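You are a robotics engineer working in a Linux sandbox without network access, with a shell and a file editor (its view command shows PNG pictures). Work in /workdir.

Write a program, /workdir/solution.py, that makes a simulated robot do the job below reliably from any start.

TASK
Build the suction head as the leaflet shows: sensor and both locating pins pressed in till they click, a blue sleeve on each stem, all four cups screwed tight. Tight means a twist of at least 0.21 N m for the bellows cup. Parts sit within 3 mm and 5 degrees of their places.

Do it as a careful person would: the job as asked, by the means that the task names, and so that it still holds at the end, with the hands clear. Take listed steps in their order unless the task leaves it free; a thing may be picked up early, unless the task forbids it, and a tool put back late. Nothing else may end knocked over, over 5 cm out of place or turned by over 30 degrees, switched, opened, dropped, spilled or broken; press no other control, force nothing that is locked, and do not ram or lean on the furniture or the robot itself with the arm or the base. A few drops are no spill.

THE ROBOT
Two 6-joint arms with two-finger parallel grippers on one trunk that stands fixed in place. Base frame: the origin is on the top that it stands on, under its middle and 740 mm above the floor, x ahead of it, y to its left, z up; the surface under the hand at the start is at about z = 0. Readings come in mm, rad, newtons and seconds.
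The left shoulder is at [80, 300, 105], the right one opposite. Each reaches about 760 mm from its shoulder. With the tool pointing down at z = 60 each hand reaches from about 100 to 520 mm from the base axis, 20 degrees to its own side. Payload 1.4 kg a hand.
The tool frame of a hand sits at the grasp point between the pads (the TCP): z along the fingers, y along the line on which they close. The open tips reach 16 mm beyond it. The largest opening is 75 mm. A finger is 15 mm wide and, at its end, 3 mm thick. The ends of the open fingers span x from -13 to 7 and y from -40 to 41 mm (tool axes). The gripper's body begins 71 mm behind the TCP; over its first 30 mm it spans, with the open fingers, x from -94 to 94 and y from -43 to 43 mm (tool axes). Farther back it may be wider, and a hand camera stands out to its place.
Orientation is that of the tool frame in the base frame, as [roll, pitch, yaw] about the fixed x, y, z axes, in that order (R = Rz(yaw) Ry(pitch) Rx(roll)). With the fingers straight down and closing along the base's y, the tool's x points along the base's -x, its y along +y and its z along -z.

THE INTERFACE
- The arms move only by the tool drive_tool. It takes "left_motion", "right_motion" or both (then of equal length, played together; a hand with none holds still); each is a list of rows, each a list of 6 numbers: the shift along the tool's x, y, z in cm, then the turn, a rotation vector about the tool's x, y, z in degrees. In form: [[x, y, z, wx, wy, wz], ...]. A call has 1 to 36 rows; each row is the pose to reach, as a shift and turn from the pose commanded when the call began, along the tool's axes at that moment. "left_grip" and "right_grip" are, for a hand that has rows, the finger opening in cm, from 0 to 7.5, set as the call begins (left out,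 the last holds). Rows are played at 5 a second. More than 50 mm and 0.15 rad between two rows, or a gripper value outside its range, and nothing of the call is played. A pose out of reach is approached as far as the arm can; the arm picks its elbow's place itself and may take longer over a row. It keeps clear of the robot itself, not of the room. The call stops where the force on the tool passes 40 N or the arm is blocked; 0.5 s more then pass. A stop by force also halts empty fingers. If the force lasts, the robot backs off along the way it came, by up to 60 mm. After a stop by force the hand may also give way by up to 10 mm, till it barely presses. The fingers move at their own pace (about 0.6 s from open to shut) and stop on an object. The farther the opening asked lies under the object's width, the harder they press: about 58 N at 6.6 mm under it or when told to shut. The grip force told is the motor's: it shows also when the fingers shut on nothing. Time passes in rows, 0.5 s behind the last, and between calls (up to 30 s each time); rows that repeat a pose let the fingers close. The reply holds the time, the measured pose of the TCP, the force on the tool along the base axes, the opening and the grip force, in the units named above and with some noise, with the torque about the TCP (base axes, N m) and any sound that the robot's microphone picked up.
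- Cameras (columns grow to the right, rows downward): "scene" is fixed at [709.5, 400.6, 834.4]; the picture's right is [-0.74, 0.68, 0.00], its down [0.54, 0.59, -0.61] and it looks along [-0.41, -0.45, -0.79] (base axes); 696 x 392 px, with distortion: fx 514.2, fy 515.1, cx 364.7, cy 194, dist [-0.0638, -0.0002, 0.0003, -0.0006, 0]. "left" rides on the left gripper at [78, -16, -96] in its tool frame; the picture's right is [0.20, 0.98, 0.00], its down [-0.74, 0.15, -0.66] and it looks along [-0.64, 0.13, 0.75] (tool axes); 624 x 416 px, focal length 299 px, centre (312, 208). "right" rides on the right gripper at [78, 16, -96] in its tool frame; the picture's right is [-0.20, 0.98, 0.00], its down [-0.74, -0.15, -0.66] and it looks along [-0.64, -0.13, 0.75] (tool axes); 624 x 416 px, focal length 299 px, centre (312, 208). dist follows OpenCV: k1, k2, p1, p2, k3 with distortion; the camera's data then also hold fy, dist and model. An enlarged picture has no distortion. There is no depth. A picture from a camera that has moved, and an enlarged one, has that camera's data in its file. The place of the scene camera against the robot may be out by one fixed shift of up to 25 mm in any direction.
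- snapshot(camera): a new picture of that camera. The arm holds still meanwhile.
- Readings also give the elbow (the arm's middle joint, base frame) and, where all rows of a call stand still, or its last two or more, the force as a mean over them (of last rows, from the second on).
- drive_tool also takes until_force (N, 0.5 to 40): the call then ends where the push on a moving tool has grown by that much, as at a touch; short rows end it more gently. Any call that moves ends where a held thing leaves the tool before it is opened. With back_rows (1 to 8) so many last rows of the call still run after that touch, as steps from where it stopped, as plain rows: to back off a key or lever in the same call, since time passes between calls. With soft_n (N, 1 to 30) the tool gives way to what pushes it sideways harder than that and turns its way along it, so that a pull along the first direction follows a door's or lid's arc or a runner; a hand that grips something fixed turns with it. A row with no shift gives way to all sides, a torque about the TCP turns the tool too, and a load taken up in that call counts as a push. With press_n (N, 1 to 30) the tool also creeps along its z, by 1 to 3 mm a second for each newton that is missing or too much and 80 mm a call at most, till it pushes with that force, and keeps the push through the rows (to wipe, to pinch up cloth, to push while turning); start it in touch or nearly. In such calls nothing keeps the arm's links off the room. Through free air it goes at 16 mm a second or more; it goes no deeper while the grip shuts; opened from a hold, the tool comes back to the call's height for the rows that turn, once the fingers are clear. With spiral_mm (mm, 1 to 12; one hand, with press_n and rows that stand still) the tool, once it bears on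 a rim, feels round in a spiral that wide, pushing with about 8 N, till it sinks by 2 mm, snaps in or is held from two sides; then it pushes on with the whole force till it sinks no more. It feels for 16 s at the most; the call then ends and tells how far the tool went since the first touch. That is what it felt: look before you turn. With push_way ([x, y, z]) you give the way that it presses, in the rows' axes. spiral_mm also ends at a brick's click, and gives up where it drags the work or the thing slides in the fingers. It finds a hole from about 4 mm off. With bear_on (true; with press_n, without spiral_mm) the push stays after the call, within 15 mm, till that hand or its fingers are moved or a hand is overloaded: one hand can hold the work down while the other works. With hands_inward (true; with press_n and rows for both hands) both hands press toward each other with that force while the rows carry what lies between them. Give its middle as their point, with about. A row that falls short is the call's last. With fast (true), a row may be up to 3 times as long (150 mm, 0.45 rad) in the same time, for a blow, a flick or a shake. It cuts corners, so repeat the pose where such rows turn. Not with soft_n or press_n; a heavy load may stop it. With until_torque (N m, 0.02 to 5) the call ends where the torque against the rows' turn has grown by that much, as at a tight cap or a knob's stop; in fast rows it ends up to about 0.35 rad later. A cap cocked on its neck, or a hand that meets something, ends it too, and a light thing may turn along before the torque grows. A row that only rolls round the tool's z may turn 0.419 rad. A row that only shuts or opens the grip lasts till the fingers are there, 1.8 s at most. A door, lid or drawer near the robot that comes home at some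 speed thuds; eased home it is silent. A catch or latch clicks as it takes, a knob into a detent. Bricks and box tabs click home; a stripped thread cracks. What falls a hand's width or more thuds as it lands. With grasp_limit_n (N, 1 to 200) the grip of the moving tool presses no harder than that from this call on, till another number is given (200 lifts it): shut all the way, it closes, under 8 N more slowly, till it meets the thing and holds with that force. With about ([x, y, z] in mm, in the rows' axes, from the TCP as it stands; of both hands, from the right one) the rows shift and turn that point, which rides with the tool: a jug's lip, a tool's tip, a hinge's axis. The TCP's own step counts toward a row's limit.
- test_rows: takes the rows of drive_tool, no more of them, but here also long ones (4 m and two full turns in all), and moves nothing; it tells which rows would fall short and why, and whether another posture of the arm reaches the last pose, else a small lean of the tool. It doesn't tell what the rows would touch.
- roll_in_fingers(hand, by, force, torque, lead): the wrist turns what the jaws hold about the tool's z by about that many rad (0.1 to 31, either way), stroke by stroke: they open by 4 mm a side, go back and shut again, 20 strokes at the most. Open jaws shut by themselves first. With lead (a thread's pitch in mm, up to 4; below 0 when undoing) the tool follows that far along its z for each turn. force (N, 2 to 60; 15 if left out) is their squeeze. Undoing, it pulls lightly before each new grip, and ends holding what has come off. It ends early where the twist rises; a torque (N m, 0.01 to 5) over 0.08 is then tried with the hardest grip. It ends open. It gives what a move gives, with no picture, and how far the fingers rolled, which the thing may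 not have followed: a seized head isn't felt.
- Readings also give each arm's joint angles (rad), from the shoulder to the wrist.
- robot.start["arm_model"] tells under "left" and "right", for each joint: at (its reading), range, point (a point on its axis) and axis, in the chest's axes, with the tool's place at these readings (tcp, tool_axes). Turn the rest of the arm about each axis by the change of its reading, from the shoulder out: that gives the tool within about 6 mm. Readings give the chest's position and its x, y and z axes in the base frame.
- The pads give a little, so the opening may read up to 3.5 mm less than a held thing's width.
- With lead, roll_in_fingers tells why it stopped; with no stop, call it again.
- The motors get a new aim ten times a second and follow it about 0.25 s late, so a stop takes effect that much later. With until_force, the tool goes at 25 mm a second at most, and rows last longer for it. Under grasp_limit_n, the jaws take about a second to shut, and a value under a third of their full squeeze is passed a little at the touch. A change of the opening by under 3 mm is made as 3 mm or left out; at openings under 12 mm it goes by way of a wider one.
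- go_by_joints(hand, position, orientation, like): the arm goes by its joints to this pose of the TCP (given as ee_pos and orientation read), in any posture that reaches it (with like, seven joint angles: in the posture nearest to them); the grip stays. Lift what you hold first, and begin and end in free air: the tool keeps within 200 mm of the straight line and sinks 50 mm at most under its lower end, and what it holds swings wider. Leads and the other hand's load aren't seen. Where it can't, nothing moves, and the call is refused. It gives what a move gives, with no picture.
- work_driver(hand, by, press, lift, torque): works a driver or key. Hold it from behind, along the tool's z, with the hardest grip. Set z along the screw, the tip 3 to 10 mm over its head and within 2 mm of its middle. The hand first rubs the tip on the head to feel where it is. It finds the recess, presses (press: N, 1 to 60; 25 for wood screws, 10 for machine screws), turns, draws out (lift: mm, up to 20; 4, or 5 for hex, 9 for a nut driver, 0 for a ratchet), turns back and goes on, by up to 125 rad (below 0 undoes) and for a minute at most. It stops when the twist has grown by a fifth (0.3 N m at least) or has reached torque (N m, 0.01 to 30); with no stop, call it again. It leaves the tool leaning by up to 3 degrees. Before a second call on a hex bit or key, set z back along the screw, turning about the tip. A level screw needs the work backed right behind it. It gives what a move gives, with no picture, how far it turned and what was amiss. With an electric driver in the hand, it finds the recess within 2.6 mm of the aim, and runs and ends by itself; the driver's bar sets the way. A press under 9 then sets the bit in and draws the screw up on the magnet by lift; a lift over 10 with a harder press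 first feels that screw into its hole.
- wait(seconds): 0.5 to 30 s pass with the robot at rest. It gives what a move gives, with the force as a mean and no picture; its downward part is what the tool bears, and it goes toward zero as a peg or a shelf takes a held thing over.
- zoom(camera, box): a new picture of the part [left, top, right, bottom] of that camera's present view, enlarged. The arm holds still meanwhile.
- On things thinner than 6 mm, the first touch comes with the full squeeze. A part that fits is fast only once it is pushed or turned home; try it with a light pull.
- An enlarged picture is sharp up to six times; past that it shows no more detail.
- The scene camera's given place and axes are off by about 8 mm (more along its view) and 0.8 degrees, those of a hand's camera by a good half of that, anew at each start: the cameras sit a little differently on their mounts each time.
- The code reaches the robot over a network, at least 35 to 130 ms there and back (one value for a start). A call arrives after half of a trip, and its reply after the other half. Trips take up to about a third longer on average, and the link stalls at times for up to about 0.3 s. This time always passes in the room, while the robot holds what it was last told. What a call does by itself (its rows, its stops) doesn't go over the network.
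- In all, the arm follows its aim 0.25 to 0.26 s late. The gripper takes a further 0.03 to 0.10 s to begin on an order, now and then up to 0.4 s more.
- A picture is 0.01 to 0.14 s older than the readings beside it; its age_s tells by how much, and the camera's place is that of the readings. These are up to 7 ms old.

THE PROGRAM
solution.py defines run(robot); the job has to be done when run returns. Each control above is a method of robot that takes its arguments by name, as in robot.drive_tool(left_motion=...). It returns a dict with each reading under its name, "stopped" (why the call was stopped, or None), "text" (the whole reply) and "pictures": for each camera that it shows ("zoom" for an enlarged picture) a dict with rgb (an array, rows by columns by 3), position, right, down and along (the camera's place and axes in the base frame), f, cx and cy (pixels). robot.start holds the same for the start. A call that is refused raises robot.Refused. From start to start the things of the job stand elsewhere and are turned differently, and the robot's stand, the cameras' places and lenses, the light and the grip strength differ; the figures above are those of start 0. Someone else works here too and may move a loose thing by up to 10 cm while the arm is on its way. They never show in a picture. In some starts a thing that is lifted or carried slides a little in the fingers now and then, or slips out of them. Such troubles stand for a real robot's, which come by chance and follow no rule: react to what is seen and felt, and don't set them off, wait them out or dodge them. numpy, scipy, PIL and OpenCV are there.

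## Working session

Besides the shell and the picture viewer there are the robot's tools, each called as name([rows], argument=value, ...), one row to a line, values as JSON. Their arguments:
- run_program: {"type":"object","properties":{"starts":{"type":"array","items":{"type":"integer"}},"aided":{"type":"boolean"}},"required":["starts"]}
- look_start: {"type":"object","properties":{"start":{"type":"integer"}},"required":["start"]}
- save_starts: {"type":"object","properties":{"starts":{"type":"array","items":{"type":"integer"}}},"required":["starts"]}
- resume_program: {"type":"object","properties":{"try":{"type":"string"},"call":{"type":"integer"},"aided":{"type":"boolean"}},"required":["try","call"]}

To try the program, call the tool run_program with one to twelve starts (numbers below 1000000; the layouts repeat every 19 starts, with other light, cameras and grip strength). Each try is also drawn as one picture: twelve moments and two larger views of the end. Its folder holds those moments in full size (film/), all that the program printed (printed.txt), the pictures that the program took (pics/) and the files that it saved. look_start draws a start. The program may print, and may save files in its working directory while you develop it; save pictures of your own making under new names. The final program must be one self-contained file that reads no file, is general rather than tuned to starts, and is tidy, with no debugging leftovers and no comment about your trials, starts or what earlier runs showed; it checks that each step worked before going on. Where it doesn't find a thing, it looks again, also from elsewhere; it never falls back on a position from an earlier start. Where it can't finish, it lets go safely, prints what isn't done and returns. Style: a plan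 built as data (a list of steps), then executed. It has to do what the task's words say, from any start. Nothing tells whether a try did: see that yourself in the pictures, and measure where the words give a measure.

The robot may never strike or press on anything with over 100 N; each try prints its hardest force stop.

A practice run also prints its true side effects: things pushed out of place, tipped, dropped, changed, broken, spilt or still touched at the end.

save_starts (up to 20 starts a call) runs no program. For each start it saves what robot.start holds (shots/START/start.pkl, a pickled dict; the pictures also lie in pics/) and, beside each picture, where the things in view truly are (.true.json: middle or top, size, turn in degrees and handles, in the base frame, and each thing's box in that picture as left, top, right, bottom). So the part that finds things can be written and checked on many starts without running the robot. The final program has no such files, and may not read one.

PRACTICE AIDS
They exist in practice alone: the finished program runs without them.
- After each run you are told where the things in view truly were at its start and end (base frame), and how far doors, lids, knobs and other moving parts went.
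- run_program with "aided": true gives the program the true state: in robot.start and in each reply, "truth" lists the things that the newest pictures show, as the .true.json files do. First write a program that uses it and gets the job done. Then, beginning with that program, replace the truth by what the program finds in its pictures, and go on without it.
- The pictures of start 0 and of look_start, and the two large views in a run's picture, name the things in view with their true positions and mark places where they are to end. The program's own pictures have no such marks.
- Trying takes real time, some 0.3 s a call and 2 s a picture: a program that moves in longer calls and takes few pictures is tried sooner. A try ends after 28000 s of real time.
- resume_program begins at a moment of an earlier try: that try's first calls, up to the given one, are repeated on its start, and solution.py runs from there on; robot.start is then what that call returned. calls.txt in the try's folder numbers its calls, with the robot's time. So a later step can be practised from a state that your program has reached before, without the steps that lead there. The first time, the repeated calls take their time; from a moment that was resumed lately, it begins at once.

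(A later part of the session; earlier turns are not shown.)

```bash
cd /workdir && ls && cat src/h_work.py
```

```text
build.py
cal.py
cal2.py
cal3.py
calls.py
dev.py
devtail.py
dv.py
dv2.py
dv3.py
dv4.py
dv5.py
dv6.py
e.py
e1.py
e2.py
e3.py
e4.py
e5.py
ed.py
endv.py
f1.py
f2.py
f3.py
f4.py
f5.py
f6.py
f7.py
f8.py
final_038.py
final_040.py
fr.py
fr2.py
g1.py
k1.py
kin0.py
l1.py
lc
lf
lfl.py
lint.py
maps.py
mont.py
o1.txt
o2.txt
p1.py
p2.py
p3.py
p4.py
p5.py
p6.py
p7.py
p8.py
pics
q1.py
q10.py
q11.py
q12.py
q13.py
q14.py
q15.py
q16.py
q17.py
q18.py
q19.py
q2.py
q20.py
q21.py
q22.py
q23.py
q24.py
q25.py
q26.py
q27.py
q28.py
q29.py
q3.py
q30.py
q31.py
q4.py
q5.py
q6.py
q7.py
q8.py
q9.py
r1.py
r2.py
replay.py
runs
shots
show.py
solution.py
src
src_018
src_019
src_020
src_021
src_024
src_033
src_035
src_037
src_038
start0
t1.py
t2.py
t3.py
t4.py
t5.py
t6.py
t7.py
t8.py
u1.py
u2.py
u3.pkl
u3.py
u4.py
u5.py
u6.py
v
vis0.py
w1.py
x1.py
xlib.py
y1.py
y2.py


# ---------------------------------------------------------------- the robot at the bench

FLOOR = 62.0
HOVER = 3.0
PLAY = 9.0
REGRIP_COST = 20.0
TUCKED = 0.24
LEANS = np.array([0, 10, 20, 28, 36, 43, 48, -14, -26]) * DEG
GRIP_POINT = np.array([1.0, 0, 11.0])
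SURROUNDINGS = Slab(50, 50, -30, []).hull()


def grip_for(kind, lean):
    """The pose in the tool's frame of a standing part that is taken with this lean."""
    axes = hand_axes(0, lean)
    return inverse(pose(UP * (kind.hold + kind.spare * abs(np.sin(lean))) - axes @ GRIP_POINT, axes))


def perch(swing, roll=0.0, tuck=0.0):
    """A high, drawn-in posture from which the hand camera overlooks the bench."""
    return np.array([swing, -0.1 - tuck, 1.75 + tuck, 1.3, 0, roll])


def is_in_sight(arm, posture, point, obstacles):
    eye = (arm.tool_in(posture) @ arm.mount)[:3, 3]
    return obstacles.distance(np.linspace(point, eye, 20)[1:], 20.0).min() > 0


class Cell:
    """Both arms and the bench: getting about, looking round and measuring."""

    def __init__(self, robot):
        self.robot, self.bench = robot, Bench()
        self.arms = [Arm(robot, hand) for hand in BASES]
        self.homes = {arm: perch(arm.read[0], arm.read[5]) for arm in self.arms}
        self.filled = np.vstack([arm.balls() for arm in self.arms])
        self.scene_fault = np.eye(4)
        self.busy = None

    # -- getting about

    def obstacles(self, arm, without=None):
        found = self.bench.obstacles(without)
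        for other in self.arms:
            if other is not arm:
                balls = other.balls(self.homes[other] if other is self.busy else None)
                found.balls = np.vstack([found.balls, balls[balls[:, 3] > 9]])
        return found

    def load(self, arm):
        return arm.carried(max(arm.width, arm.opening), arm.held and arm.held.kind, arm.grip)

    def rise(self, arm, height=None):
        """Lifts the hand by the height, or until it and what it holds are over the things on the table."""
        if height is None:
            balls = self.load(arm)
            height = FLOOR + 12 - (apply(arm.tool @ inverse(arm.end), balls[:, :3])[:, 2] - balls[:, 3]).min()
        heights = np.linspace(0, height, 2 + int(abs(height) / 8))[1:]
        while height > 1 and len(heights):
            path = arm.column(arm.tool, heights, straight=-8)
            if path is not None:
                return arm.follow(path, step=12)
            heights = heights[:-1]

    def go(self, arm, goal, opening=None):
        """Moves through free air."""
        if self.busy not in (None, arm):
            idle, self.busy = self.busy, None
            self.go(idle, self.homes[idle])
        self.busy = arm
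        self.rise(arm)
        obstacles, balls = self.obstacles(arm), self.load(arm)
        if opening is not None and opening > arm.width:
            balls = np.vstack([balls, arm.carried(opening)])
        for wanted in (22, 10):
            way = find_way(lambda q: obstacles.clearance(arm, q, balls, FLOOR), arm.posture, goal, wanted)
            if way is not None:
                arm.follow(way[1:], opening=opening)
                break
        if way is None or norm((arm.tool - arm.tool_in(goal))[:3, 3]) > 25:
            raise Setback(f"the {arm.hand} arm finds no free way")

    def find_home(self, arm):
        """A perch near the arm's present posture that keeps well off everything."""
        postures = np.array([perch(arm.read[0] + swing, arm.read[5], tuck)
                             for swing in np.linspace(-0.6, 0.6, 9) for tuck in (0, TUCKED / 2, TUCKED)])
        postures = postures[np.abs(postures[:, 0]) < 1.7]
        gaps = self.obstacles(arm).clearance(arm, postures, self.load(arm), FLOOR)
        return postures[np.argmax(np.minimum(gaps, 40) - 0.06 * travel(postures, arm.posture))]

    def perches(self, arm, tuck=0.0):
        ahead = bearing(self.bench.plate[:3, 3] - BASES[arm.hand])
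        postures = [perch(np.clip(ahead + k * 0.62, -1.7, 1.7), 0, tuck) for k in (0, 1, -1, 2, -2)]
        gaps = self.obstacles(arm).clearance(arm, np.array(postures), self.load(arm), FLOOR)
        return [posture for posture, gap in zip(postures, gaps) if gap > 25] or [self.homes[arm]]

    # -- looking round

    def block_robot(self, view, arms, grow):
        view.block_balls(MAST, grow - 10)
        for arm in self.arms:
            view.block(patch(38 + grow, 102 + grow, 0, 70) + BASES[arm.hand] * (1, 1, 0))
        for arm in arms:
            view.block_balls(arm.balls(), grow)

    def scene_view(self, box=None):
        view = View(picture_from(self.robot, "scene", box))
        view.camera = view.told @ self.scene_fault
        self.block_robot(view, self.arms, 5)
        view.blocked[view.orange() > 0.5] = 0
        return view

    def hand_view(self, arm, box=None):
        view = arm.look(box)
        self.block_robot(view, [other for other in self.arms if other is not arm], 8)
        return view

    def hand_views(self, arm, points, margin=12):
        """The hand camera's whole picture, and an enlargement of the part that shows the points."""
        whole = self.hand_view(arm)
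        return [whole, self.hand_view(arm, whole.box_round(points, margin))]

    def scene_overlooks(self):
        return overlooks(View(self.robot.start["pictures"]["scene"]), self.bench.plate[:3, 3])

    def survey_from_above(self):
        if self.scene_overlooks():
            view = self.scene_view()
            self.bench.follow_leaflet(view)
            self.bench.survey(view, 7.0)

    def survey_by_hand(self, arm, view):
        if arm.held:
            view.block(apply(arm.tool @ arm.grip, arm.held.kind.shape.hull() * 1.2))
        self.bench.survey(view, 5.0)

    def by_use(self):
        """The arms, the one that is at work first."""
        return sorted(self.arms, key=lambda arm: (not arm.sightings, arm is not self.busy))

    def views_all_over(self, near):
        """Gives ever new views of the table, most of them round a point, each with the camera that took it."""
        spots = self.bench.table_spots() + 10 * UP
        worth = 1 / (1 + (norm((spots - near)[:, :2]) / 100) ** 2)
        for arm in self.by_use():
            untried = norm(spots - BASES[arm.hand]) < 760
            cameras = [(functools.partial(self.hand_view, arm), 0.85), (self.scene_view, 0.15)]
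            with suppress(Setback):
                self.calibrate(arm)
                while (worth * untried).max() > 0.01:
                    spot = spots[np.argmax(worth * untried)]
                    untried &= norm(spots - spot) > 45
                    for posture in self.viewpoints(arm, spot, 1):
                        with suppress(Setback):
                            self.go(arm, posture, OPEN)
                        log(' lookout', arm.hand, spot, (worth * untried).max())  #DEV
                        for camera, gain in cameras[:1 + self.scene_overlooks()]:
                            view = camera()
                            yield view, camera
                            worth *= 1 - gain * view.read(view.blocked == 0, spots) * overlooks(view, spots)

    def leads(self, kind, near):
        """Gives parts of this kind that may be there, as more and more of the bench is seen."""
        def is_fresh(spot):
            return sum(norm((spot - other)[:2]) < 20 for other in tried) < 3

        bench, known, tried = self.bench, list(self.bench.parts), []
        yield from sorted(bench.in_empty_slots(kind), key=lambda part: norm(part.spot - near))
        for view, camera in self.views_all_over(near):
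            spots = sorted(filter(is_fresh, bench.unknown_things(view)), key=lambda spot: norm(spot - near))[:3]
            bench.survey(view, 7.0)
            found = [part for part in bench.parts_of(kind) if part not in known and is_fresh(part.spot)]
            tried += [part.spot for part in found] * 2 or spots
            if not found:
                found = [bench.recognised(camera(view.box_round(spot + SURROUNDINGS)), kind, spot) for spot in spots]
            yield from filter(None, found)

    def find_another(self, kind, near):
        """Searches the bench, if a part of this kind is lacking, for one that rests in whatever way."""
        return self.bench.lacks(kind) and any(self.confirm(part) for part in self.leads(kind, near))

    def by_nearness(self):
        """The arms, the one nearer to the plate first."""
        return sorted(self.arms, key=lambda arm: norm(self.bench.plate[:3, 3] - BASES[arm.hand]))

    def first_looks(self):
        """Gives ever new views of a bench that is hardly known yet; the arms move only drawn in."""
        yield [self.scene_view()]
        for arm in self.arms:
            self.homes[arm] = perch(arm.read[0], arm.read[5], TUCKED)
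            arm.follow([self.homes[arm]])
        yield [self.scene_view()] + [self.hand_view(arm) for arm in self.arms]
        arm = self.by_nearness()[0]
        for posture in self.perches(arm, TUCKED)[:3]:
            with suppress(Setback):
                self.go(arm, posture)
            yield [self.scene_view(), self.hand_view(arm)]

    def locate(self):
        """Finds the plate and the leaflet roughly; while they do not show plainly, it looks from more places."""
        for views in self.first_looks():
            for view in views:
                clarity = self.bench.find_plate(view)
            for view in views:
                self.bench.follow_leaflet(view)
            self.bench.set_walls(self.filled)
            if clarity > 0.6:
                return
        if clarity < 0.25:
            raise Setback("the plate and the leaflet are not to be seen")

    def get_ready(self):
        """Finds the plate, and calibrates the arm nearer to it and the scene camera."""
        self.locate()
        bench, (main, other) = self.bench, self.by_nearness()
        self.homes = {arm: self.find_home(arm) for arm in self.arms}
        if norm((other.tool - bench.plate)[:2, 3]) < 250:
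            self.go(other, self.homes[other])
        self.calibrate(main)
        with suppress(Setback):
            ahead = bearing(bench.leaflet[:3, 3] - BASES[main.hand])
            self.go(main, min(self.perches(main), key=lambda posture: abs(posture[0] - ahead)))
            bench.follow_leaflet(self.hand_view(main))
        bench.set_walls(self.filled)
        bench.doubt = 8.0
        self.homes = {arm: self.find_home(arm) for arm in self.arms}
        self.go(other, self.homes[other])
        bench.doubt = 0.0
        with suppress(Setback):
            self.step_aside(main)
        self.calibrate_scene_camera()

    def take_stock(self):
        """Surveys the bench and searches for what is hidden, so that no part is in the way unknown."""
        self.survey_from_above()
        for kind in (SENSORS, SLEEVES, CUPS):
            for _ in range(kind.count):
                if not self.find_another(kind, self.bench.plate[:3, 3]):
                    break

    def step_aside(self, arm):
        """Perches the arm where it hides least of the plate and its surroundings from the scene camera."""
        def hidden(posture):
            view = View(self.robot.start["pictures"]["scene"])
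            view.block_balls(arm.balls(posture), 10)
            return sum(view.read(view.blocked, apply(self.bench.plate, points)).mean()
                       for points in (patch(100, 65, 0, 20), patch(350, 180, -40, 35)))

        self.go(arm, min(self.perches(arm), key=hidden))

    def calibrate_scene_camera(self):
        """Finds the scene camera's true pose from where it shows the plate."""
        plate, whole = self.bench.plate, self.scene_view()
        guess, score = best_placing(whole, Colours(whole).plate_marks(), plate[:2, 3], 80, 6, [bearing(plate[:, 0])])
        guess = shifted(guess, UP * PLATE_TOP) if score > 0.25 else plate
        close = self.scene_view(whole.box_round(apply(guess, PLATE.hull()), 8))
        x = np.r_[(plate - guess)[:3, 3] @ whole.told[:3, :3], 0, 0, 0]
        self.scene_fault, spread = small_pose(x), np.array([14, 14, 14, 0.008, 0.008, 0.008])

        def place_of(y):
            return inverse(whole.told @ small_pose(y)) @ plate

        x = fit_edges([whole], PLATE, place_of, x, np.zeros(6), spread, (3, 3, 2)).x
        fit = fit_edges([close], PLATE, place_of, x, np.zeros(6), spread, (6, 4, 3, 2))
        log('scene', score, (plate - guess)[:2, 3], fit.x[:3], fit.x[3:] / DEG, fit.share, fit.count, show=([close], PLATE, fit))  #DEV
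        if fit.share > 0.4:
            self.scene_fault = small_pose(fit.x)

    # -- measuring

    def viewpoints(self, arm, point, count, part=None, covered=False):
        """Postures that show the point, or the part there, and differ from each other as much as they can."""
        obstacles, postures, chosen = self.obstacles(arm, part), [], []
        ahead = bearing(point - BASES[arm.hand])
        for heading, lean, back, height in itertools.product(
                ahead + np.arange(-90, 91, 30) * DEG, (0, 0.2, 0.4), (30, 90, 150, 220), (128, 163)):
            position = point * (1, 1, 0) - turn("z", heading)[:, 0] * back + UP * height
            tool = pose(position, hand_axes(heading, lean))
            seen, posture = unit(apply(inverse(tool @ arm.mount), point)), arm.posture_for(tool)
            if posture is not None and leeway(posture) > 0.1 and abs(seen[0]) < 0.3 and -0.42 < seen[1] < -0.08:
                if covered or is_in_sight(arm, posture, point, obstacles):
                    postures.append(posture)
        if postures:
            gaps = obstacles.clearance(arm, np.array(postures), arm.carried(OPEN), FLOOR)
            postures = np.array(postures)[gaps >= min(15, np.median(gaps))]
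            away = -travel(postures, np.median(postures, 0))
            for _ in range(min(count, len(postures))):
                chosen.append(postures[away.argmax()])
                away = np.min([travel(postures, posture) for posture in chosen], 0)
        return chosen

    def plate_postures(self, arm, count):
        return self.viewpoints(arm, self.bench.plate[:3, 3], count, covered=True)

    def confirm(self, part):
        """Tells whether a hand camera makes the part out from some place; if not, it is forgotten."""
        parts = self.bench.parts
        if part not in parts:
            parts.append(part)
        places = ((arm, posture) for arm in self.by_use() for posture in self.viewpoints(arm, part.middle, 3, part))
        for arm, posture in itertools.islice(places, 3):
            with suppress(Setback):
                self.calibrate(arm)
                self.go(arm, posture, OPEN)
                if self.sight_part(arm, part) or self.sight_anew(arm, part):
                    return True
            if part not in parts:
                return False
        parts.remove(part)
        return False

    def calibrate(self, arm):
        """Shows the plate to the hand camera from several postures, unless that has been done."""
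        for posture in self.plate_postures(arm, 12) if len(arm.sightings) < 3 else ():
            with suppress(Setback):
                self.go(arm, posture, OPEN)
                view = self.hand_view(arm)
                if arm.mount_fits:
                    self.sight_plate(arm, [view])
            if len(arm.sightings) >= 5:
                return
        if len(arm.sightings) < 3:
            raise Setback(f"the {arm.hand} hand's camera does not make out the plate")

    def fit_plate(self, arm, views):
        """The plate's pose in the camera's frame, or None. If it is not where expected, it is sought farther."""
        def place_of(x):
            return expected @ small_pose(x)

        def tried(x, spread, least):
            nearby = grid((6, 1), (6, 1), (3, 3), 0, 0, 0)
            fit = find_edges(views[:1], shape, place_of, x, spread, nearby, (5, 4, 3, 2), keep=2)
            fit = fit_edges(views, shape, place_of, fit.x, np.zeros(6), spread, (2, 1.5))
            log('  plate', fit.x[:3], fit.x[3:] / DEG, fit.share, fit.count, show=(views, shape, fit))  #DEV
            return fit if fit.share > least and fit.count > 60 else None

        expected = inverse(views[0].camera) @ self.bench.plate
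        screens = [(arm.held.kind.shape, inverse(self.bench.plate) @ arm.tool @ arm.grip)] if arm.held else []
        shape = Group([(PLATE, np.eye(4))] + self.bench.fixtures(), screens)
        narrow, wide = np.array([3, 3, 2, 0.01, 0.01, 0.01]), np.array([20, 20, 12, 0.05, 0.05, 0.06])
        fit = tried(np.zeros(6), *((narrow, 0.5) if len(arm.sightings) >= 3 else (wide, 0.72)))
        if fit is None:
            rough = find_edges([views[0].coarse(views[0].orange(), 3)], PLATE, place_of, np.zeros(6), wide,
                               grid((45, 3), (45, 3), (14, 7), 0, 0, (0.2, 0.05)), (5, 4, 3, 2))
            fit = tried(rough.x, wide, 0.72)
        return fit and fit.place

    def sight_plate(self, arm, views):
        """The plate's pose as these views show it, or None. It also goes into the arm's calibration."""
        place = self.fit_plate(arm, views)
        if place is None:
            return None
        if not arm.held or len(arm.sightings) < 14:
            arm.sightings.append((arm.read, place))
            alone = not any(other.sightings for other in self.arms if other is not arm)
            found = arm.calibrate(self.bench.plate, (30, 30, 0.1) if alone else (1, 1, 0.004))
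            self.bench.plate = found if alone else self.bench.plate
            for view in views:
                view.camera = arm.tool @ arm.mount
        return views[0].camera @ place

    def sight_holder(self, views, reach):
        """Measures where the holder stands; tells whether it was made out."""
        bench, camera = self.bench, views[0].camera
        expected = inverse(camera) @ shifted(bench.holder, UP * (HOLDER_TOP - bench.holder[2, 3]))
        stock = [part for part in bench.parts if part.slot is not None]
        members = [(part.kind.shape, pose((part.slot, 0, -HOLDER_DEPTH))) for part in stock]
        group = Group([(HOLDER, np.eye(4))] + members, bench.screens(bench.holder, stock))
        trials = grid((reach, 1), (reach, 1), (3, 3), (0.004 * reach, 0.02))
        fit = find_edges(views[:1], group, lambda x: expected @ flat_pose(x[0], x[1], x[3], x[2]), np.zeros(4),
                         np.array([reach, reach, 1.2, 0.08]), trials, shows=lambda at: apply(camera, at)[:, 2] > 0)
        log('  holder', fit.x, fit.share, fit.count, show=(views, group, fit))  #DEV
        bench.holder_missed = fit.share <= 0.4
        if fit.share > 0.4:
            bench.set_holder(camera @ fit.place, 2.0)
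        return fit.share > 0.4

    def sight_part(self, arm, part):
        """Measures where a loose part rests; tells whether it was made out."""
        def place_of(x):
            return inverse(views[0].camera) @ part.kind.resting(spot + x[:3], part.heading + x[3], part.tip)

        def shows(points):
            return apply(views[0].camera, points)[:, 2] > low

        views, reach = self.hand_views(arm, part.hull(), 12 + 2 * part.doubt), 4 + 2.5 * part.doubt
        made_out = part.slot is None or self.sight_holder(views, reach)
        if made_out:
            shape = Group([(part.kind.shape, np.eye(4))], self.bench.screens(part.place, [part]))
            if part.slot is None:
                spot, low = part.footing, -9
                trials = grid((reach, 0.6), (reach, 0.6), (2, 2), (0.1 * part.lying, 0.05))
            else:
                spot, low, reach, trials = part.spot, HOLDER_TOP - 2, 1.0, grid(0, 0, 0, 0)
            spread = np.array([reach, reach, 0.6, 0.1 * part.lying + 1e-4])
            fit = max((find_edges(order, shape, place_of, np.zeros(4), spread, trials, shows=shows)
                       for order in (views, views[::-1])), key=lambda found: found.share)
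            log('  part', part.kind.name, part.spot, part.tip, fit.x, fit.share, fit.count, show=(views, shape, fit))  #DEV
            made_out = fit.share > 0.48 and fit.count > 30
        if made_out:
            part.spot, part.heading, part.doubt = spot + fit.x[:3], part.heading + fit.x[3], 1.0
            self.bench.block_parts(views[0], [part])
        self.survey_by_hand(arm, views[0])
        return made_out

    def sight_anew(self, arm, part):
        """Like sight_part, for a part that may rest in another way than was thought."""
        if part.slot is not None or part not in self.bench.parts:
            return False
        view = self.hand_views(arm, part.spot + SURROUNDINGS)[1]
        found = self.bench.recognised(view, part.kind, part.footing, [part])
        if found is not None:
            part.spot, part.heading, part.tip, part.doubt = found.spot, found.heading, found.tip, found.doubt
        return found is not None and self.sight_part(arm, part)

    def sight_grip(self, arm, views):
        """Measures how the part sits in the fingers; tells whether it was made out or is merely hidden."""
        def shows(points):
            x, y, z = apply(arm.mount, points).T
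            return (np.abs(y) < arm.width / 2 - 1.5) | (z > Fingers.TIP + 2) | (z < -8)

        def place_of(x):
            return inverse(arm.mount) @ arm.taken_with @ hold @ small_pose(np.r_[x, 0]) @ inverse(hold)

        kind, hold = arm.held.kind, pose(UP * arm.held.kind.hold)
        shape = Group([(kind.shape, np.eye(4))], self.bench.screens(arm.tool @ arm.grip, ()))
        hidden = [view.blocked for view in views]
        for view in views:
            view.blocked = np.zeros_like(view.blocked)
        firm = np.array([0.6, 0.25, 0.6, 0.003, 0.015])
        fit = find_edges(views[::-1], shape, place_of, np.zeros(5), firm, grid((2, 0.5), 0, (2, 0.5), 0, 0),
                         shows=shows, keep=2)
        loose, trials = np.array([6, 0.3, 8, 0.005, 0.08]), grid((10, 0.7), 0, (13, 0.7), 0, (0.2, 0.04))
        slid = max((find_edges(views[::-1], shape, place_of, (0, 0, sunk, 0, 0), loose, trials, shows=shows, keep=3)
                    for sunk in (-2, kind.hold - kind.shape.height + 4)), key=lambda found: found.share)
        for view, blocked in zip(views, hidden):
            view.blocked = blocked
        log('  grip', fit.x[:3], fit.x[3:] / DEG, fit.share, fit.count, '|', slid.x[:3], slid.x[3:] / DEG, slid.share, show=(views, shape, fit))  #DEV
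        if fit.shown < 50:
            return True
        if slid.share > max(fit.share + 0.08 * (norm(fit.x / firm) < 3), 0.5):
            log('! slid', slid.x[:3], slid.x[3:] / DEG, fit.share, slid.share, show=(views, shape, slid))  #DEV
            if norm(slid.x[:3]) > 3:
                print(f"The {kind.name} has slid by {norm(slid.x[:3]):.0f} mm in the fingers.")
            fit, arm.taken_with = slid, arm.mount @ slid.place
        if fit.share > 0.45:
            arm.grip = arm.mount @ fit.place
        return fit.share > 0.45
```

```bash
cd /workdir && cat src/f_bench.py && cat q31.py
```

```text
# ---------------------------------------------------------------- finding things on the bench

class Colours:
    """How much each pixel of a view looks like the mat and like the things on it, 0 to 1."""

    def __init__(self, view):
        self.view = view
        green, blue, light = view.ratio(1, 0), view.ratio(2, 1), np.log(view.smooth + 8)
        mat = (green > 0.2) & (blue < 0.25)
        mat = mat if mat.mean() > 0.01 else green >= np.median(green)
        green = green / max(np.median(green[mat]), 0.25)
        blue, light = blue - np.median(blue[mat]), light - np.median(light[mat], 0)
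        dim = np.clip(-light[..., 2] / 0.2 - 1.5, 0, 1)
        self.blue = np.clip((blue - 0.12 - 0.2 * dim) / 0.15, 0, 1)
        self.mat = np.clip((green - 0.3) / 0.3, 0, 1) * (1 - self.blue)
        self.orange = view.orange()
        plain = (1 - self.mat) * (1 - self.blue) * (1 - self.orange)
        self.pale = plain * np.clip(light[..., 0] / 0.4 - 1, 0, 1)
        self.dark = plain * np.clip(-light[..., 1] / 0.3, 0, 1)

    def shown(self, feature):
        """The feature where nothing known stands in the way, else 0."""
        return feature * (self.view.blocked == 0)

    # A mark is (feature, points of a thing, weight): what the picture has to show at these points.

    def plate_marks(self):
        return [(self.shown(self.orange - self.pale - self.mat), patch(88, 54, PLATE_TOP, 13), 1.0),
                (self.shown(self.orange), patch(102, 68, PLATE_TOP - 6, 9, rim=True), -0.6)]

    def leaflet_marks(self):
        points = patch(200, 138, 0, 17)
        tint = sum(depth * ((np.abs(points[:, 0] - u) < width / 2) & (np.abs(points[:, 1] - v) < height / 2))
                   for u, v, width, height, depth in DRAWINGS)
        sheet, mat = apply(SHEET, points).round(3), self.shown(self.mat)
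        return [(self.shown(self.orange), sheet, 6 * (tint - 0.25)), (mat, sheet, -2.0),
                (mat, patch(200, 0, 0, 20) + (0, -108, 0), 0.15)]

    def holder_marks(self, with_sensor):
        cap = ring(3, HOLDER_TOP - HOLDER_DEPTH + SENSOR.height - 1, 3)[0]
        return [(self.shown(self.pale - self.mat), patch(76, 24, HOLDER_TOP, 9), 1.0),
                (self.shown(self.pale - 0.3 * self.mat), patch(92, 40, HOLDER_TOP - 8, 9, rim=True), -0.8),
                (self.shown(self.orange) - 0.7, cap, 0.4 * with_sensor)]

    def part_marks(self, kind):
        if kind is SLEEVES:
            body = np.vstack([ring(7, z, 5)[0] for z in (3, 11, 20)])
            return [(self.shown(self.blue - self.mat), body, 1.0), (self.blue, ring(32, 11, 10)[0], -1.0)]
        body = np.vstack([ring(r, z, 6)[0] for r, z in ((8, 20), (8, 28), (11, 36), (4, 36))])
        around = np.vstack([ring(r, 22, 12)[0] for r in (36, 44)])
        return [(self.shown(self.dark - self.mat), body, 1.0), (0.3 * self.mat - 3 * self.dark, around, 1.0)]


def patch(half_x, half_y, z, step, rim=False):
    """Points that fill a level rectangle, or only its rim."""
    xs, ys = (np.linspace(-half, half, 1 + int(2 * half / step)) for half in (half_x, half_y))
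    return np.array([(x, y, z) for x in xs for y in ys if not rim or abs(x) == half_x or abs(y) == half_y])


def placings(view, marks, middle, span, step, yaws):
    """A thing's scores at the flat poses round the middle, as [yaw, x, y], and the steps in x and y."""
    border = int(max(norm(points[:, :2]).max() for _, points, _ in marks) / step) + 1
    steps = np.arange(-int(span / step) - border, int(span / step) + border + 1) * step
    ground = np.stack(np.meshgrid(middle[0] + steps, middle[1] + steps, 0, indexing="ij"), -1)[:, :, 0]
    size = len(steps) - 2 * border
    scores = np.zeros((len(yaws), size, size), np.float32)
    for feature, points, weight in marks:
        weights = np.broadcast_to(np.float32(weight / len(points)), len(points))
        for z in np.unique(points[:, 2]):
            level, chosen = view.read(feature, ground + UP * z), points[:, 2] == z
            for score, yaw in zip(scores, yaws):
                cells = np.rint(points[chosen] @ turn("z", yaw).T / step).astype(int) + border
                for (i, j, _), share in zip(cells, weights[chosen]):
                    score += share * level[i:i + size, j:j + size]
    return scores, steps[border:-border]


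def best_placing(view, marks, middle, span, step, yaws):
    """The flat pose that scores best, refined on a finer grid, and its score."""
    for _ in range(2):
        scores, steps = placings(view, marks, middle, span, step, yaws)
        k, i, j = np.unravel_index(scores.argmax(), scores.shape)
        middle, yaw = (middle[0] + steps[i], middle[1] + steps[j]), yaws[k]
        span, step, yaws = 2 * step, step / 3, yaw + np.linspace(-6, 6, 9) * DEG
    return flat_pose(*middle, yaw), float(scores.max())


def guesses(view, marks, step, degrees):
    """A thing's best placings ahead of the robot, one for every 30 degrees by which it may be turned."""
    return [best_placing(view, marks, (350, 0), 480, step, yaws)
            for yaws in np.arange(0, degrees, 6).reshape(-1, 5) * DEG]


def overlooks(view, point):
    """Whether the view looks down on the point steeply enough to place things there."""
    return unit(view.camera[:3, 3] - point)[..., 2] > 0.35


def score_at(view, marks, place):
    return sum(np.mean(view.read(feature, apply(place, points)) * weight) for feature, points, weight in marks)


def peaks(view, marks, middle, span, least):
    """The places of a round thing that score above the least, with their scores, best first."""
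    scores, steps = placings(view, marks, middle, span, 3.0, [0.0])
    scores, found = cv2.GaussianBlur(scores[0], (0, 0), 0.8), []
    while scores.max() > least:
        i, j = np.unravel_index(scores.argmax(), scores.shape)
        found.append((np.array([middle[0] + steps[i], middle[1] + steps[j], 0.0]), float(scores.max())))
        cv2.circle(scores, (int(j), int(i)), 8, 0.0, -1)
    return found


# ---------------------------------------------------------------- what is known of the bench

@dataclass(eq=False)
class Part:
    """A part that is not yet built in. It rests on the spot, which is off by up to doubt.

    It keeps the headings from which it was tried in vain, and the arms that cannot get at it.
    """
    kind: Kind
    spot: np.ndarray
    doubt: float
    heading: float = 0.0
    tip: float = 0.0
    slot: float = None
    tried: tuple = ()
    barred: tuple = ()

    @property
    def place(self):
        return self.kind.resting(self.spot, self.heading, self.tip)

    @property
    def middle(self):
        return apply(self.place, UP * self.kind.shape.height / 2)

    @property
    def top(self):
        return 2 * self.middle[2] - self.spot[2]

    @property
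    def lying(self):
        return np.sin(self.tip) > 0.5

    @property
    def footing(self):
        """The spot, at the true height of what the part rests on."""
        return np.r_[self.spot[:2], min((0, HOLDER_TOP, PLATE_TOP), key=lambda level: abs(level - self.spot[2]))]

    def hull(self):
        return apply(self.place, self.kind.shape.hull())


class Bench:
    """The plate (the pose of its top), the leaflet, the holder and the parts, as last seen."""

    def __init__(self):
        self.plate = self.leaflet = self.holder = None
        self.plate_guesses, self.leaflet_guesses, self.holder_missed = [], [], True
        self.parts, self.built, self.walls = [], {}, []
        self.ground = [base[:2] for base in BASES.values()]
        self.doubt = 30.0

    def fixtures(self):
        """The turned things on the plate, in its frame."""
        return ([(STEM, pose((*seat, 0))) for seat in STEM_PLACES if (CUPS, seat) not in self.built]
                + [(kind.shape, pose((*seat, height))) for (kind, seat), height in self.built.items()])

    def screens(self, frame, without):
        """What may hide a part from a camera, as shapes with their poses in the frame."""
        body = [(PLATE_BLOCK, np.eye(4)), (FLANGE, pose(-UP * PLATE_TOP))]
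        things = [(shape, self.plate @ place) for shape, place in body + self.fixtures()]
        things += [(part.kind.shape, part.place) for part in self.parts if part not in without]
        return [(shape, inverse(frame) @ place) for shape, place in things if norm((place - frame)[:3, 3]) < 250]

    def parts_of(self, kind):
        return [part for part in self.parts if part.kind is kind]

    def lacks(self, kind):
        """Whether fewer parts of this kind are known than the job takes."""
        return len(self.parts_of(kind)) + sum(built is kind for built, _ in self.built) < kind.count

    def in_empty_slots(self, kind):
        """Parts of this kind as they would stand in those of the holder's slots that are thought empty."""
        filled = [part.slot for part in self.parts]
        return [Part(kind, apply(self.holder, (slot, 0, -HOLDER_DEPTH)), 4.0, slot=slot)
                for fitting, slot in HOLDER_SLOTS if fitting is kind and slot not in filled and self.holder is not None]

    def set_holder(self, place, doubt):
        if self.holder is None:
            self.parts += [Part(kind, place[:3, 3], doubt, slot=slot) for kind, slot in HOLDER_SLOTS]
        elif place[:3, 0] @ self.holder[:3, 0] < 0:
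            place = place @ flat_pose(0, 0, np.pi)
        self.holder, self.holder_missed = place, False
        for part in self.parts:
            if part.slot is not None:
                part.spot, part.doubt = apply(place, (part.slot, 0, -HOLDER_DEPTH)), doubt

    def find_plate(self, view):
        """Finds the plate and the leaflet that faces it, in this view or in earlier ones.

        Returns how plainly the two show, 0 to 1.
        """
        colours, pairs = Colours(view), []
        self.plate_guesses += guesses(view, colours.plate_marks(), 9, 180)
        self.leaflet_guesses += guesses(view, colours.leaflet_marks(), 12, 360)
        for (plate, score), (leaflet, leaflet_score) in itertools.product(self.plate_guesses, self.leaflet_guesses):
            (along, _, _, aside), (_, _, _, behind) = (inverse(leaflet) @ plate)[:2]
            facing = abs(along) > 0.9 and abs(aside) < 300 and 150 < -behind < 400
            pairs.append(((score, facing * leaflet_score / 0.6), plate @ flat_pose(0, 0, np.pi * (along < 0)), leaflet))
        scores, plate, self.leaflet = max(pairs, key=lambda pair: sum(pair[0]))
        self.plate = shifted(plate, UP * PLATE_TOP)
        self.scores = scores  #DEV
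        log('found', *scores, self.plate[:2, 3], bearing(self.plate[:, 0]) / DEG, self.leaflet[:2, 3], bearing(self.leaflet[:, 0]) / DEG)  #DEV
        return min(scores)

    def set_walls(self, balls):
        """Takes walls to stand behind the leaflet and at the bench's end, but beyond these balls."""
        along, back = self.plate[:3, :2].T
        nearest = [(back, back @ self.leaflet[:3, 3] + 100), (along, along @ self.plate[:3, 3] + 630)]
        self.walls = [(way, max(far, (balls[:, :3] @ way + balls[:, 3]).max() + 12)) for way, far in nearest]

    def block_plate(self, view):
        view.block(apply(self.plate, np.vstack([PLATE.corners, PLATE.corners - UP * 22])))
        for side in (-1, 1):
            view.block(apply(self.plate, FITTING * (side, 1, 1)))
        for shape, place in self.fixtures():
            view.block(apply(self.plate @ place, shape.hull()))

    def follow_leaflet(self, view):
        """Measures the leaflet's place if a view shows its edges; one farther off has to fit plainly better."""
        def fitted(place, reach):
            return find_edges([view], LEAFLET, lambda x: inverse(view.camera) @ place @ flat_pose(*x), np.zeros(3),
                              np.array([reach, reach, reach / 250]), grid((reach, 3), (reach, 3), (reach / 200, 0.015)))

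        self.block_plate(view)
        rough = self.followed(view, Colours(view).leaflet_marks(), self.leaflet, 12, 0.3, 0.03)
        near, far = fitted(self.leaflet, 3), max(fitted(self.leaflet, 30), fitted(rough, 30), key=lambda f: f.count)
        fit = far if far.count > 1.2 * near.count else near
        if fit.share > 0.62 and fit.count > 180:
            self.leaflet = view.camera @ fit.place
        self.last_fit = fit  #DEV
        log('leaflet', fit.share, self.leaflet[:2, 3], bearing(self.leaflet[:, 0]) / DEG, fit.count, show=([view], LEAFLET, fit))  #DEV

    def survey(self, view, doubt):
        """Takes in what a view shows of the holder and the parts."""
        colours = Colours(view)
        self.block_plate(view)
        view.block(apply(self.leaflet, LEAFLET_CORNERS * (1.04, 1.08, 1.02)))
        self.survey_holder(view, colours, doubt)
        self.block_parts(view, [part for part in self.parts if part.kind in (SENSORS, PINS) or part.tip])
        for kind, least in ((SLEEVES, 0.4), (CUPS, 0.7)):
            self.survey_parts(view, colours, kind, least, doubt)

    @staticmethod
    def followed(view, marks, place, step, least, gain):
        """The place of a thing that may have been moved: a new one only if that fits plainly better."""
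        yaws = bearing(place[:, 0]) + np.arange(-42, 43, 6) * DEG
        found, score = best_placing(view, marks, place[:2, 3], 130, step, yaws)
        return found if score > max(least, score_at(view, marks, place) + gain) else place

    def survey_holder(self, view, colours, doubt):
        marks = colours.holder_marks(self.holder is None or any(part.slot == 0 for part in self.parts))
        if self.holder_missed:
            place, score = best_placing(view, marks, self.plate[:2, 3], 450, 6, np.arange(0, 180, 7.5) * DEG)
            if score < 0.42 or not self.is_on_table(place[:3, 3], beside_holder=False):
                return
            self.set_holder(shifted(place, UP * HOLDER_TOP), doubt)
        known = flat_pose(*self.holder[:2, 3], bearing(self.holder[:, 0]))
        place = self.followed(view, marks, known, 6, 0.42, 0.15)
        if place is not known:
            self.set_holder(shifted(place, UP * HOLDER_TOP), doubt)
        view.block(apply(self.holder, HOLDER.hull() * 1.05))

    def block_parts(self, view, parts):
        for part in parts:
            view.block(apply(part.place, part.kind.shape.hull() * (1.4, 1.4, 1.05)))

    def is_on_table(self, position, beside_holder=True):
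        """Whether a loose part can stand there: ahead of the robot, beside its feet, and not far from the plate."""
        x, y, _ = apply(inverse(self.plate), position)
        on_foot = norm(position[:2]) < 58 or abs(position[0] - 60) < 44 and abs(abs(position[1]) - 300) < 108
        taken = [(self.plate, (50, 50)), (self.leaflet, (205, 90))]
        if beside_holder and not self.holder_missed:
            taken.append((self.holder, HOLDER.half + 6))
        covered = any((np.abs(apply(inverse(at), position)[:2]) < half).all() for at, half in taken)
        return position[0] > -60 and not on_foot and not covered and abs(x) < 480 and -340 < y < 300

    def survey_parts(self, view, colours, kind, least, doubt):
        seen = []
        for position, _ in peaks(view, colours.part_marks(kind), self.plate[:2, 3], 540, least):
            if not overlooks(view, position + UP * kind.shape.height) or not self.is_on_table(position):
                continue
            known = [(norm((p.middle - position)[:2]), p) for p in self.parts_of(kind) if p not in seen]
            gap, part = min(known, key=lambda pair: pair[0], default=(np.inf, None))
            if gap > 32:
                part = Part(kind, position, doubt)
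                self.parts.append(part)
            elif not part.tip and (doubt < part.doubt or gap > 2.5 * doubt):
                part.spot, part.doubt = position, doubt
            seen.append(part)
        bare = colours.shown(colours.mat)
        for part in [p for p in self.parts_of(kind) if p not in seen]:
            misplaced = part.doubt >= 5 and not self.is_on_table(part.spot)
            if misplaced or view.read(bare, part.middle + patch(6, 6, 0, 4)).mean() > 0.85:
                self.parts.remove(part)

    def forget_doubtful(self):
        """Drops the standing sleeves and cups that were never measured closely, so that they are looked for anew."""
        self.parts = [part for part in self.parts if part.doubt < 5 or part.slot is not None or part.tip]

    def table_spots(self):
        """A grid of places where a loose part can be."""
        return np.array([spot for spot in apply(self.plate, patch(480, 320, -PLATE_TOP, 40)) if self.is_on_table(spot)])

    def unknown_things(self, view):
        """Spots on the plate, the holder and the table where the view shows something not known to be there."""
        def blobs(odd, level, middle, span, least):
            marks = [(odd, np.vstack([ring(r, level + 9, 4)[0] for r in (3, 7)]), 1.0),
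                     (odd, ring(42, level + 9, 10)[0], -1.5)]
            return [spot + UP * level for spot, _ in peaks(view, marks, middle, span, least)]

        def on_top(slab, place, level, colour):
            odd = colours.shown(1 - colour) * view.covered_by(apply(place, slab.corners * 0.95))
            return [spot for spot in blobs(odd, level, place[:2, 3], 120, 0.3)
                    if (np.abs(apply(inverse(place), spot)[:2]) < slab.half).all()]

        colours, blocked = Colours(view), view.blocked.copy()
        self.block_parts(view, self.parts)
        for shape, place in self.fixtures():
            view.block(apply(self.plate @ place, shape.hull() * (1.25, 1.25, 1.03)))
        found = on_top(PLATE, self.plate, PLATE_TOP, colours.orange)
        self.block_plate(view)
        view.block(apply(self.leaflet, LEAFLET_CORNERS * (1.02, 1.04, 1.02)))
        if not self.holder_missed:
            found += on_top(HOLDER, self.holder, HOLDER_TOP, colours.pale)
            view.block(apply(self.holder, HOLDER.hull() * 1.05))
        found += filter(self.is_on_table, blobs(colours.shown(1 - colours.mat), 0, self.plate[:2, 3], 540, 0.4))
        view.blocked = blocked
        return [spot for spot in found if overlooks(view, spot)]

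    def recognised(self, view, kind, spot, without=()):
        """The part of this kind that the view shows resting near the spot in whatever way, or None.

        The sensor's two ends are much alike, but its foot is not orange.
        """
        def tried(heading, tip):
            def place_of(x):
                return inverse(view.camera) @ kind.resting(spot + x[:3], heading + x[3], tip)

            shape = Group([(kind.shape, np.eye(4))], self.screens(kind.resting(spot, heading, tip), without))
            turning = 0.11 if tip == np.pi / 2 else 1e-4
            fit = find_edges([view], shape, place_of, np.zeros(4), np.array([25, 25, 1, turning]),
                             grid((24, 1), (24, 1), 0, (turning, 0.1)), (6, 4, 3, 2), keep=1)
            share = fit.count / max(fit.shown, 0.8 * len(kind.shape.edges(inverse(fit.place)[:3, 3])[0]))
            if kind is SENSORS:
                share -= 0.5 * view.read(orange, apply(view.camera @ fit.place, ring(8, 4, 3)[0])).mean()
            tried.log.append((share, fit.count, heading + fit.x[3], tip, shape, fit))  #DEV
            return share, Part(kind, spot + fit.x[:3], 4.0, heading + fit.x[3], tip)

        tried.log = []  #DEV
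        orange = view.orange()
        ways = [(0.0, 0.0)] + [(0.0, np.pi)] * (kind is CUPS) + [(k * np.pi / 10, np.pi / 2) for k in range(20)]
        share, part = max((tried(*way) for way in ways), key=lambda pair: pair[0])
        tried.log.sort(key=lambda e: -e[0]); log('recognised', kind.name, spot.round(), part.spot.round(), [(round(float(e[0]), 2), e[1], round(e[2] / DEG), round(e[3] / DEG)) for e in tried.log[:3]], show=([view], *tried.log[0][4:]))  #DEV
        return part if share > 0.45 else None

    def obstacles(self, without=None):
        """What the arms keep off, but for one part or what stands at one seat."""
        found = Obstacles()
        grow = self.doubt
        found.add_box(self.plate, PLATE.half[0] + grow, PLATE.half[1] + grow, 20)
        found.add_box(self.plate, FITTING[:, 0].max() + grow, 8 + grow, 20)
        found.add_post(self.plate[:3, 3], FLANGE.radius, FLANGE.height)
        for shape, place in self.fixtures():
            top = apply(self.plate @ place, UP * shape.height)
            if tuple(place[:2, 3]) != without:
                found.add_post(top, shape.radius + grow, top[2])
        found.add_block(self.leaflet, [(normal, far + 8 + 0.6 * grow) for normal, far in LEAFLET_FACES])
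        for normal, distance in self.walls:
            found.add_block(np.eye(4), [(-normal, -distance)])
        if self.holder is not None:
            found.add_box(self.holder, *HOLDER.half)
        for part in self.parts:
            if part is not without:
                shape = part.kind.shape
                for height in np.linspace(3, shape.height - 3, 5) if part.lying else [0]:
                    found.add_post(apply(part.place, UP * height), shape.radius + part.doubt / 2, part.top)
        for base in BASES.values():
            found.add_box(pose((base[0], base[1], 50)), 48, 112)
        found.add_post((0, 0), 52, 55)
        found.add_post((0, 0), 46, 125)
        found.balls = MAST[:9]
        return found
import os
os.environ['OMP_NUM_THREADS']=os.environ['OPENBLAS_NUM_THREADS']='1'
from lfl import *
from multiprocessing import Pool
cv2.setNumThreads(1)
def one(f):
    name=os.path.basename(f)[:-4];C=pickle.load(open(f,'rb'));L=pickle.load(open('lf/'+name+'.pkl','rb'));s=int(name.split('start')[1])
    T=truth(s) if s%19!=12 else flat_pose(529,-180,-90.3*DEG)
    b=Bench();b.leaflet=C[0]['before'];E=[err(b.leaflet,T)];S=[]
    for d in [c for c in C if c['ok']]+[None]+L:
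        if d is None: E.append(-1);continue
        b.plate=d['plate'];b.follow_leaflet(view_of(d));E.append(err(b.leaflet,T));S.append(b.last_fit.share)
    return name,np.array(E).round().astype(int)
with Pool(2) as p:
    for name,E in p.imap(one,sorted(glob.glob('lc/*.pkl'))): print(name,' '.join(map(str,E)).replace('-1','|'),flush=True)
```

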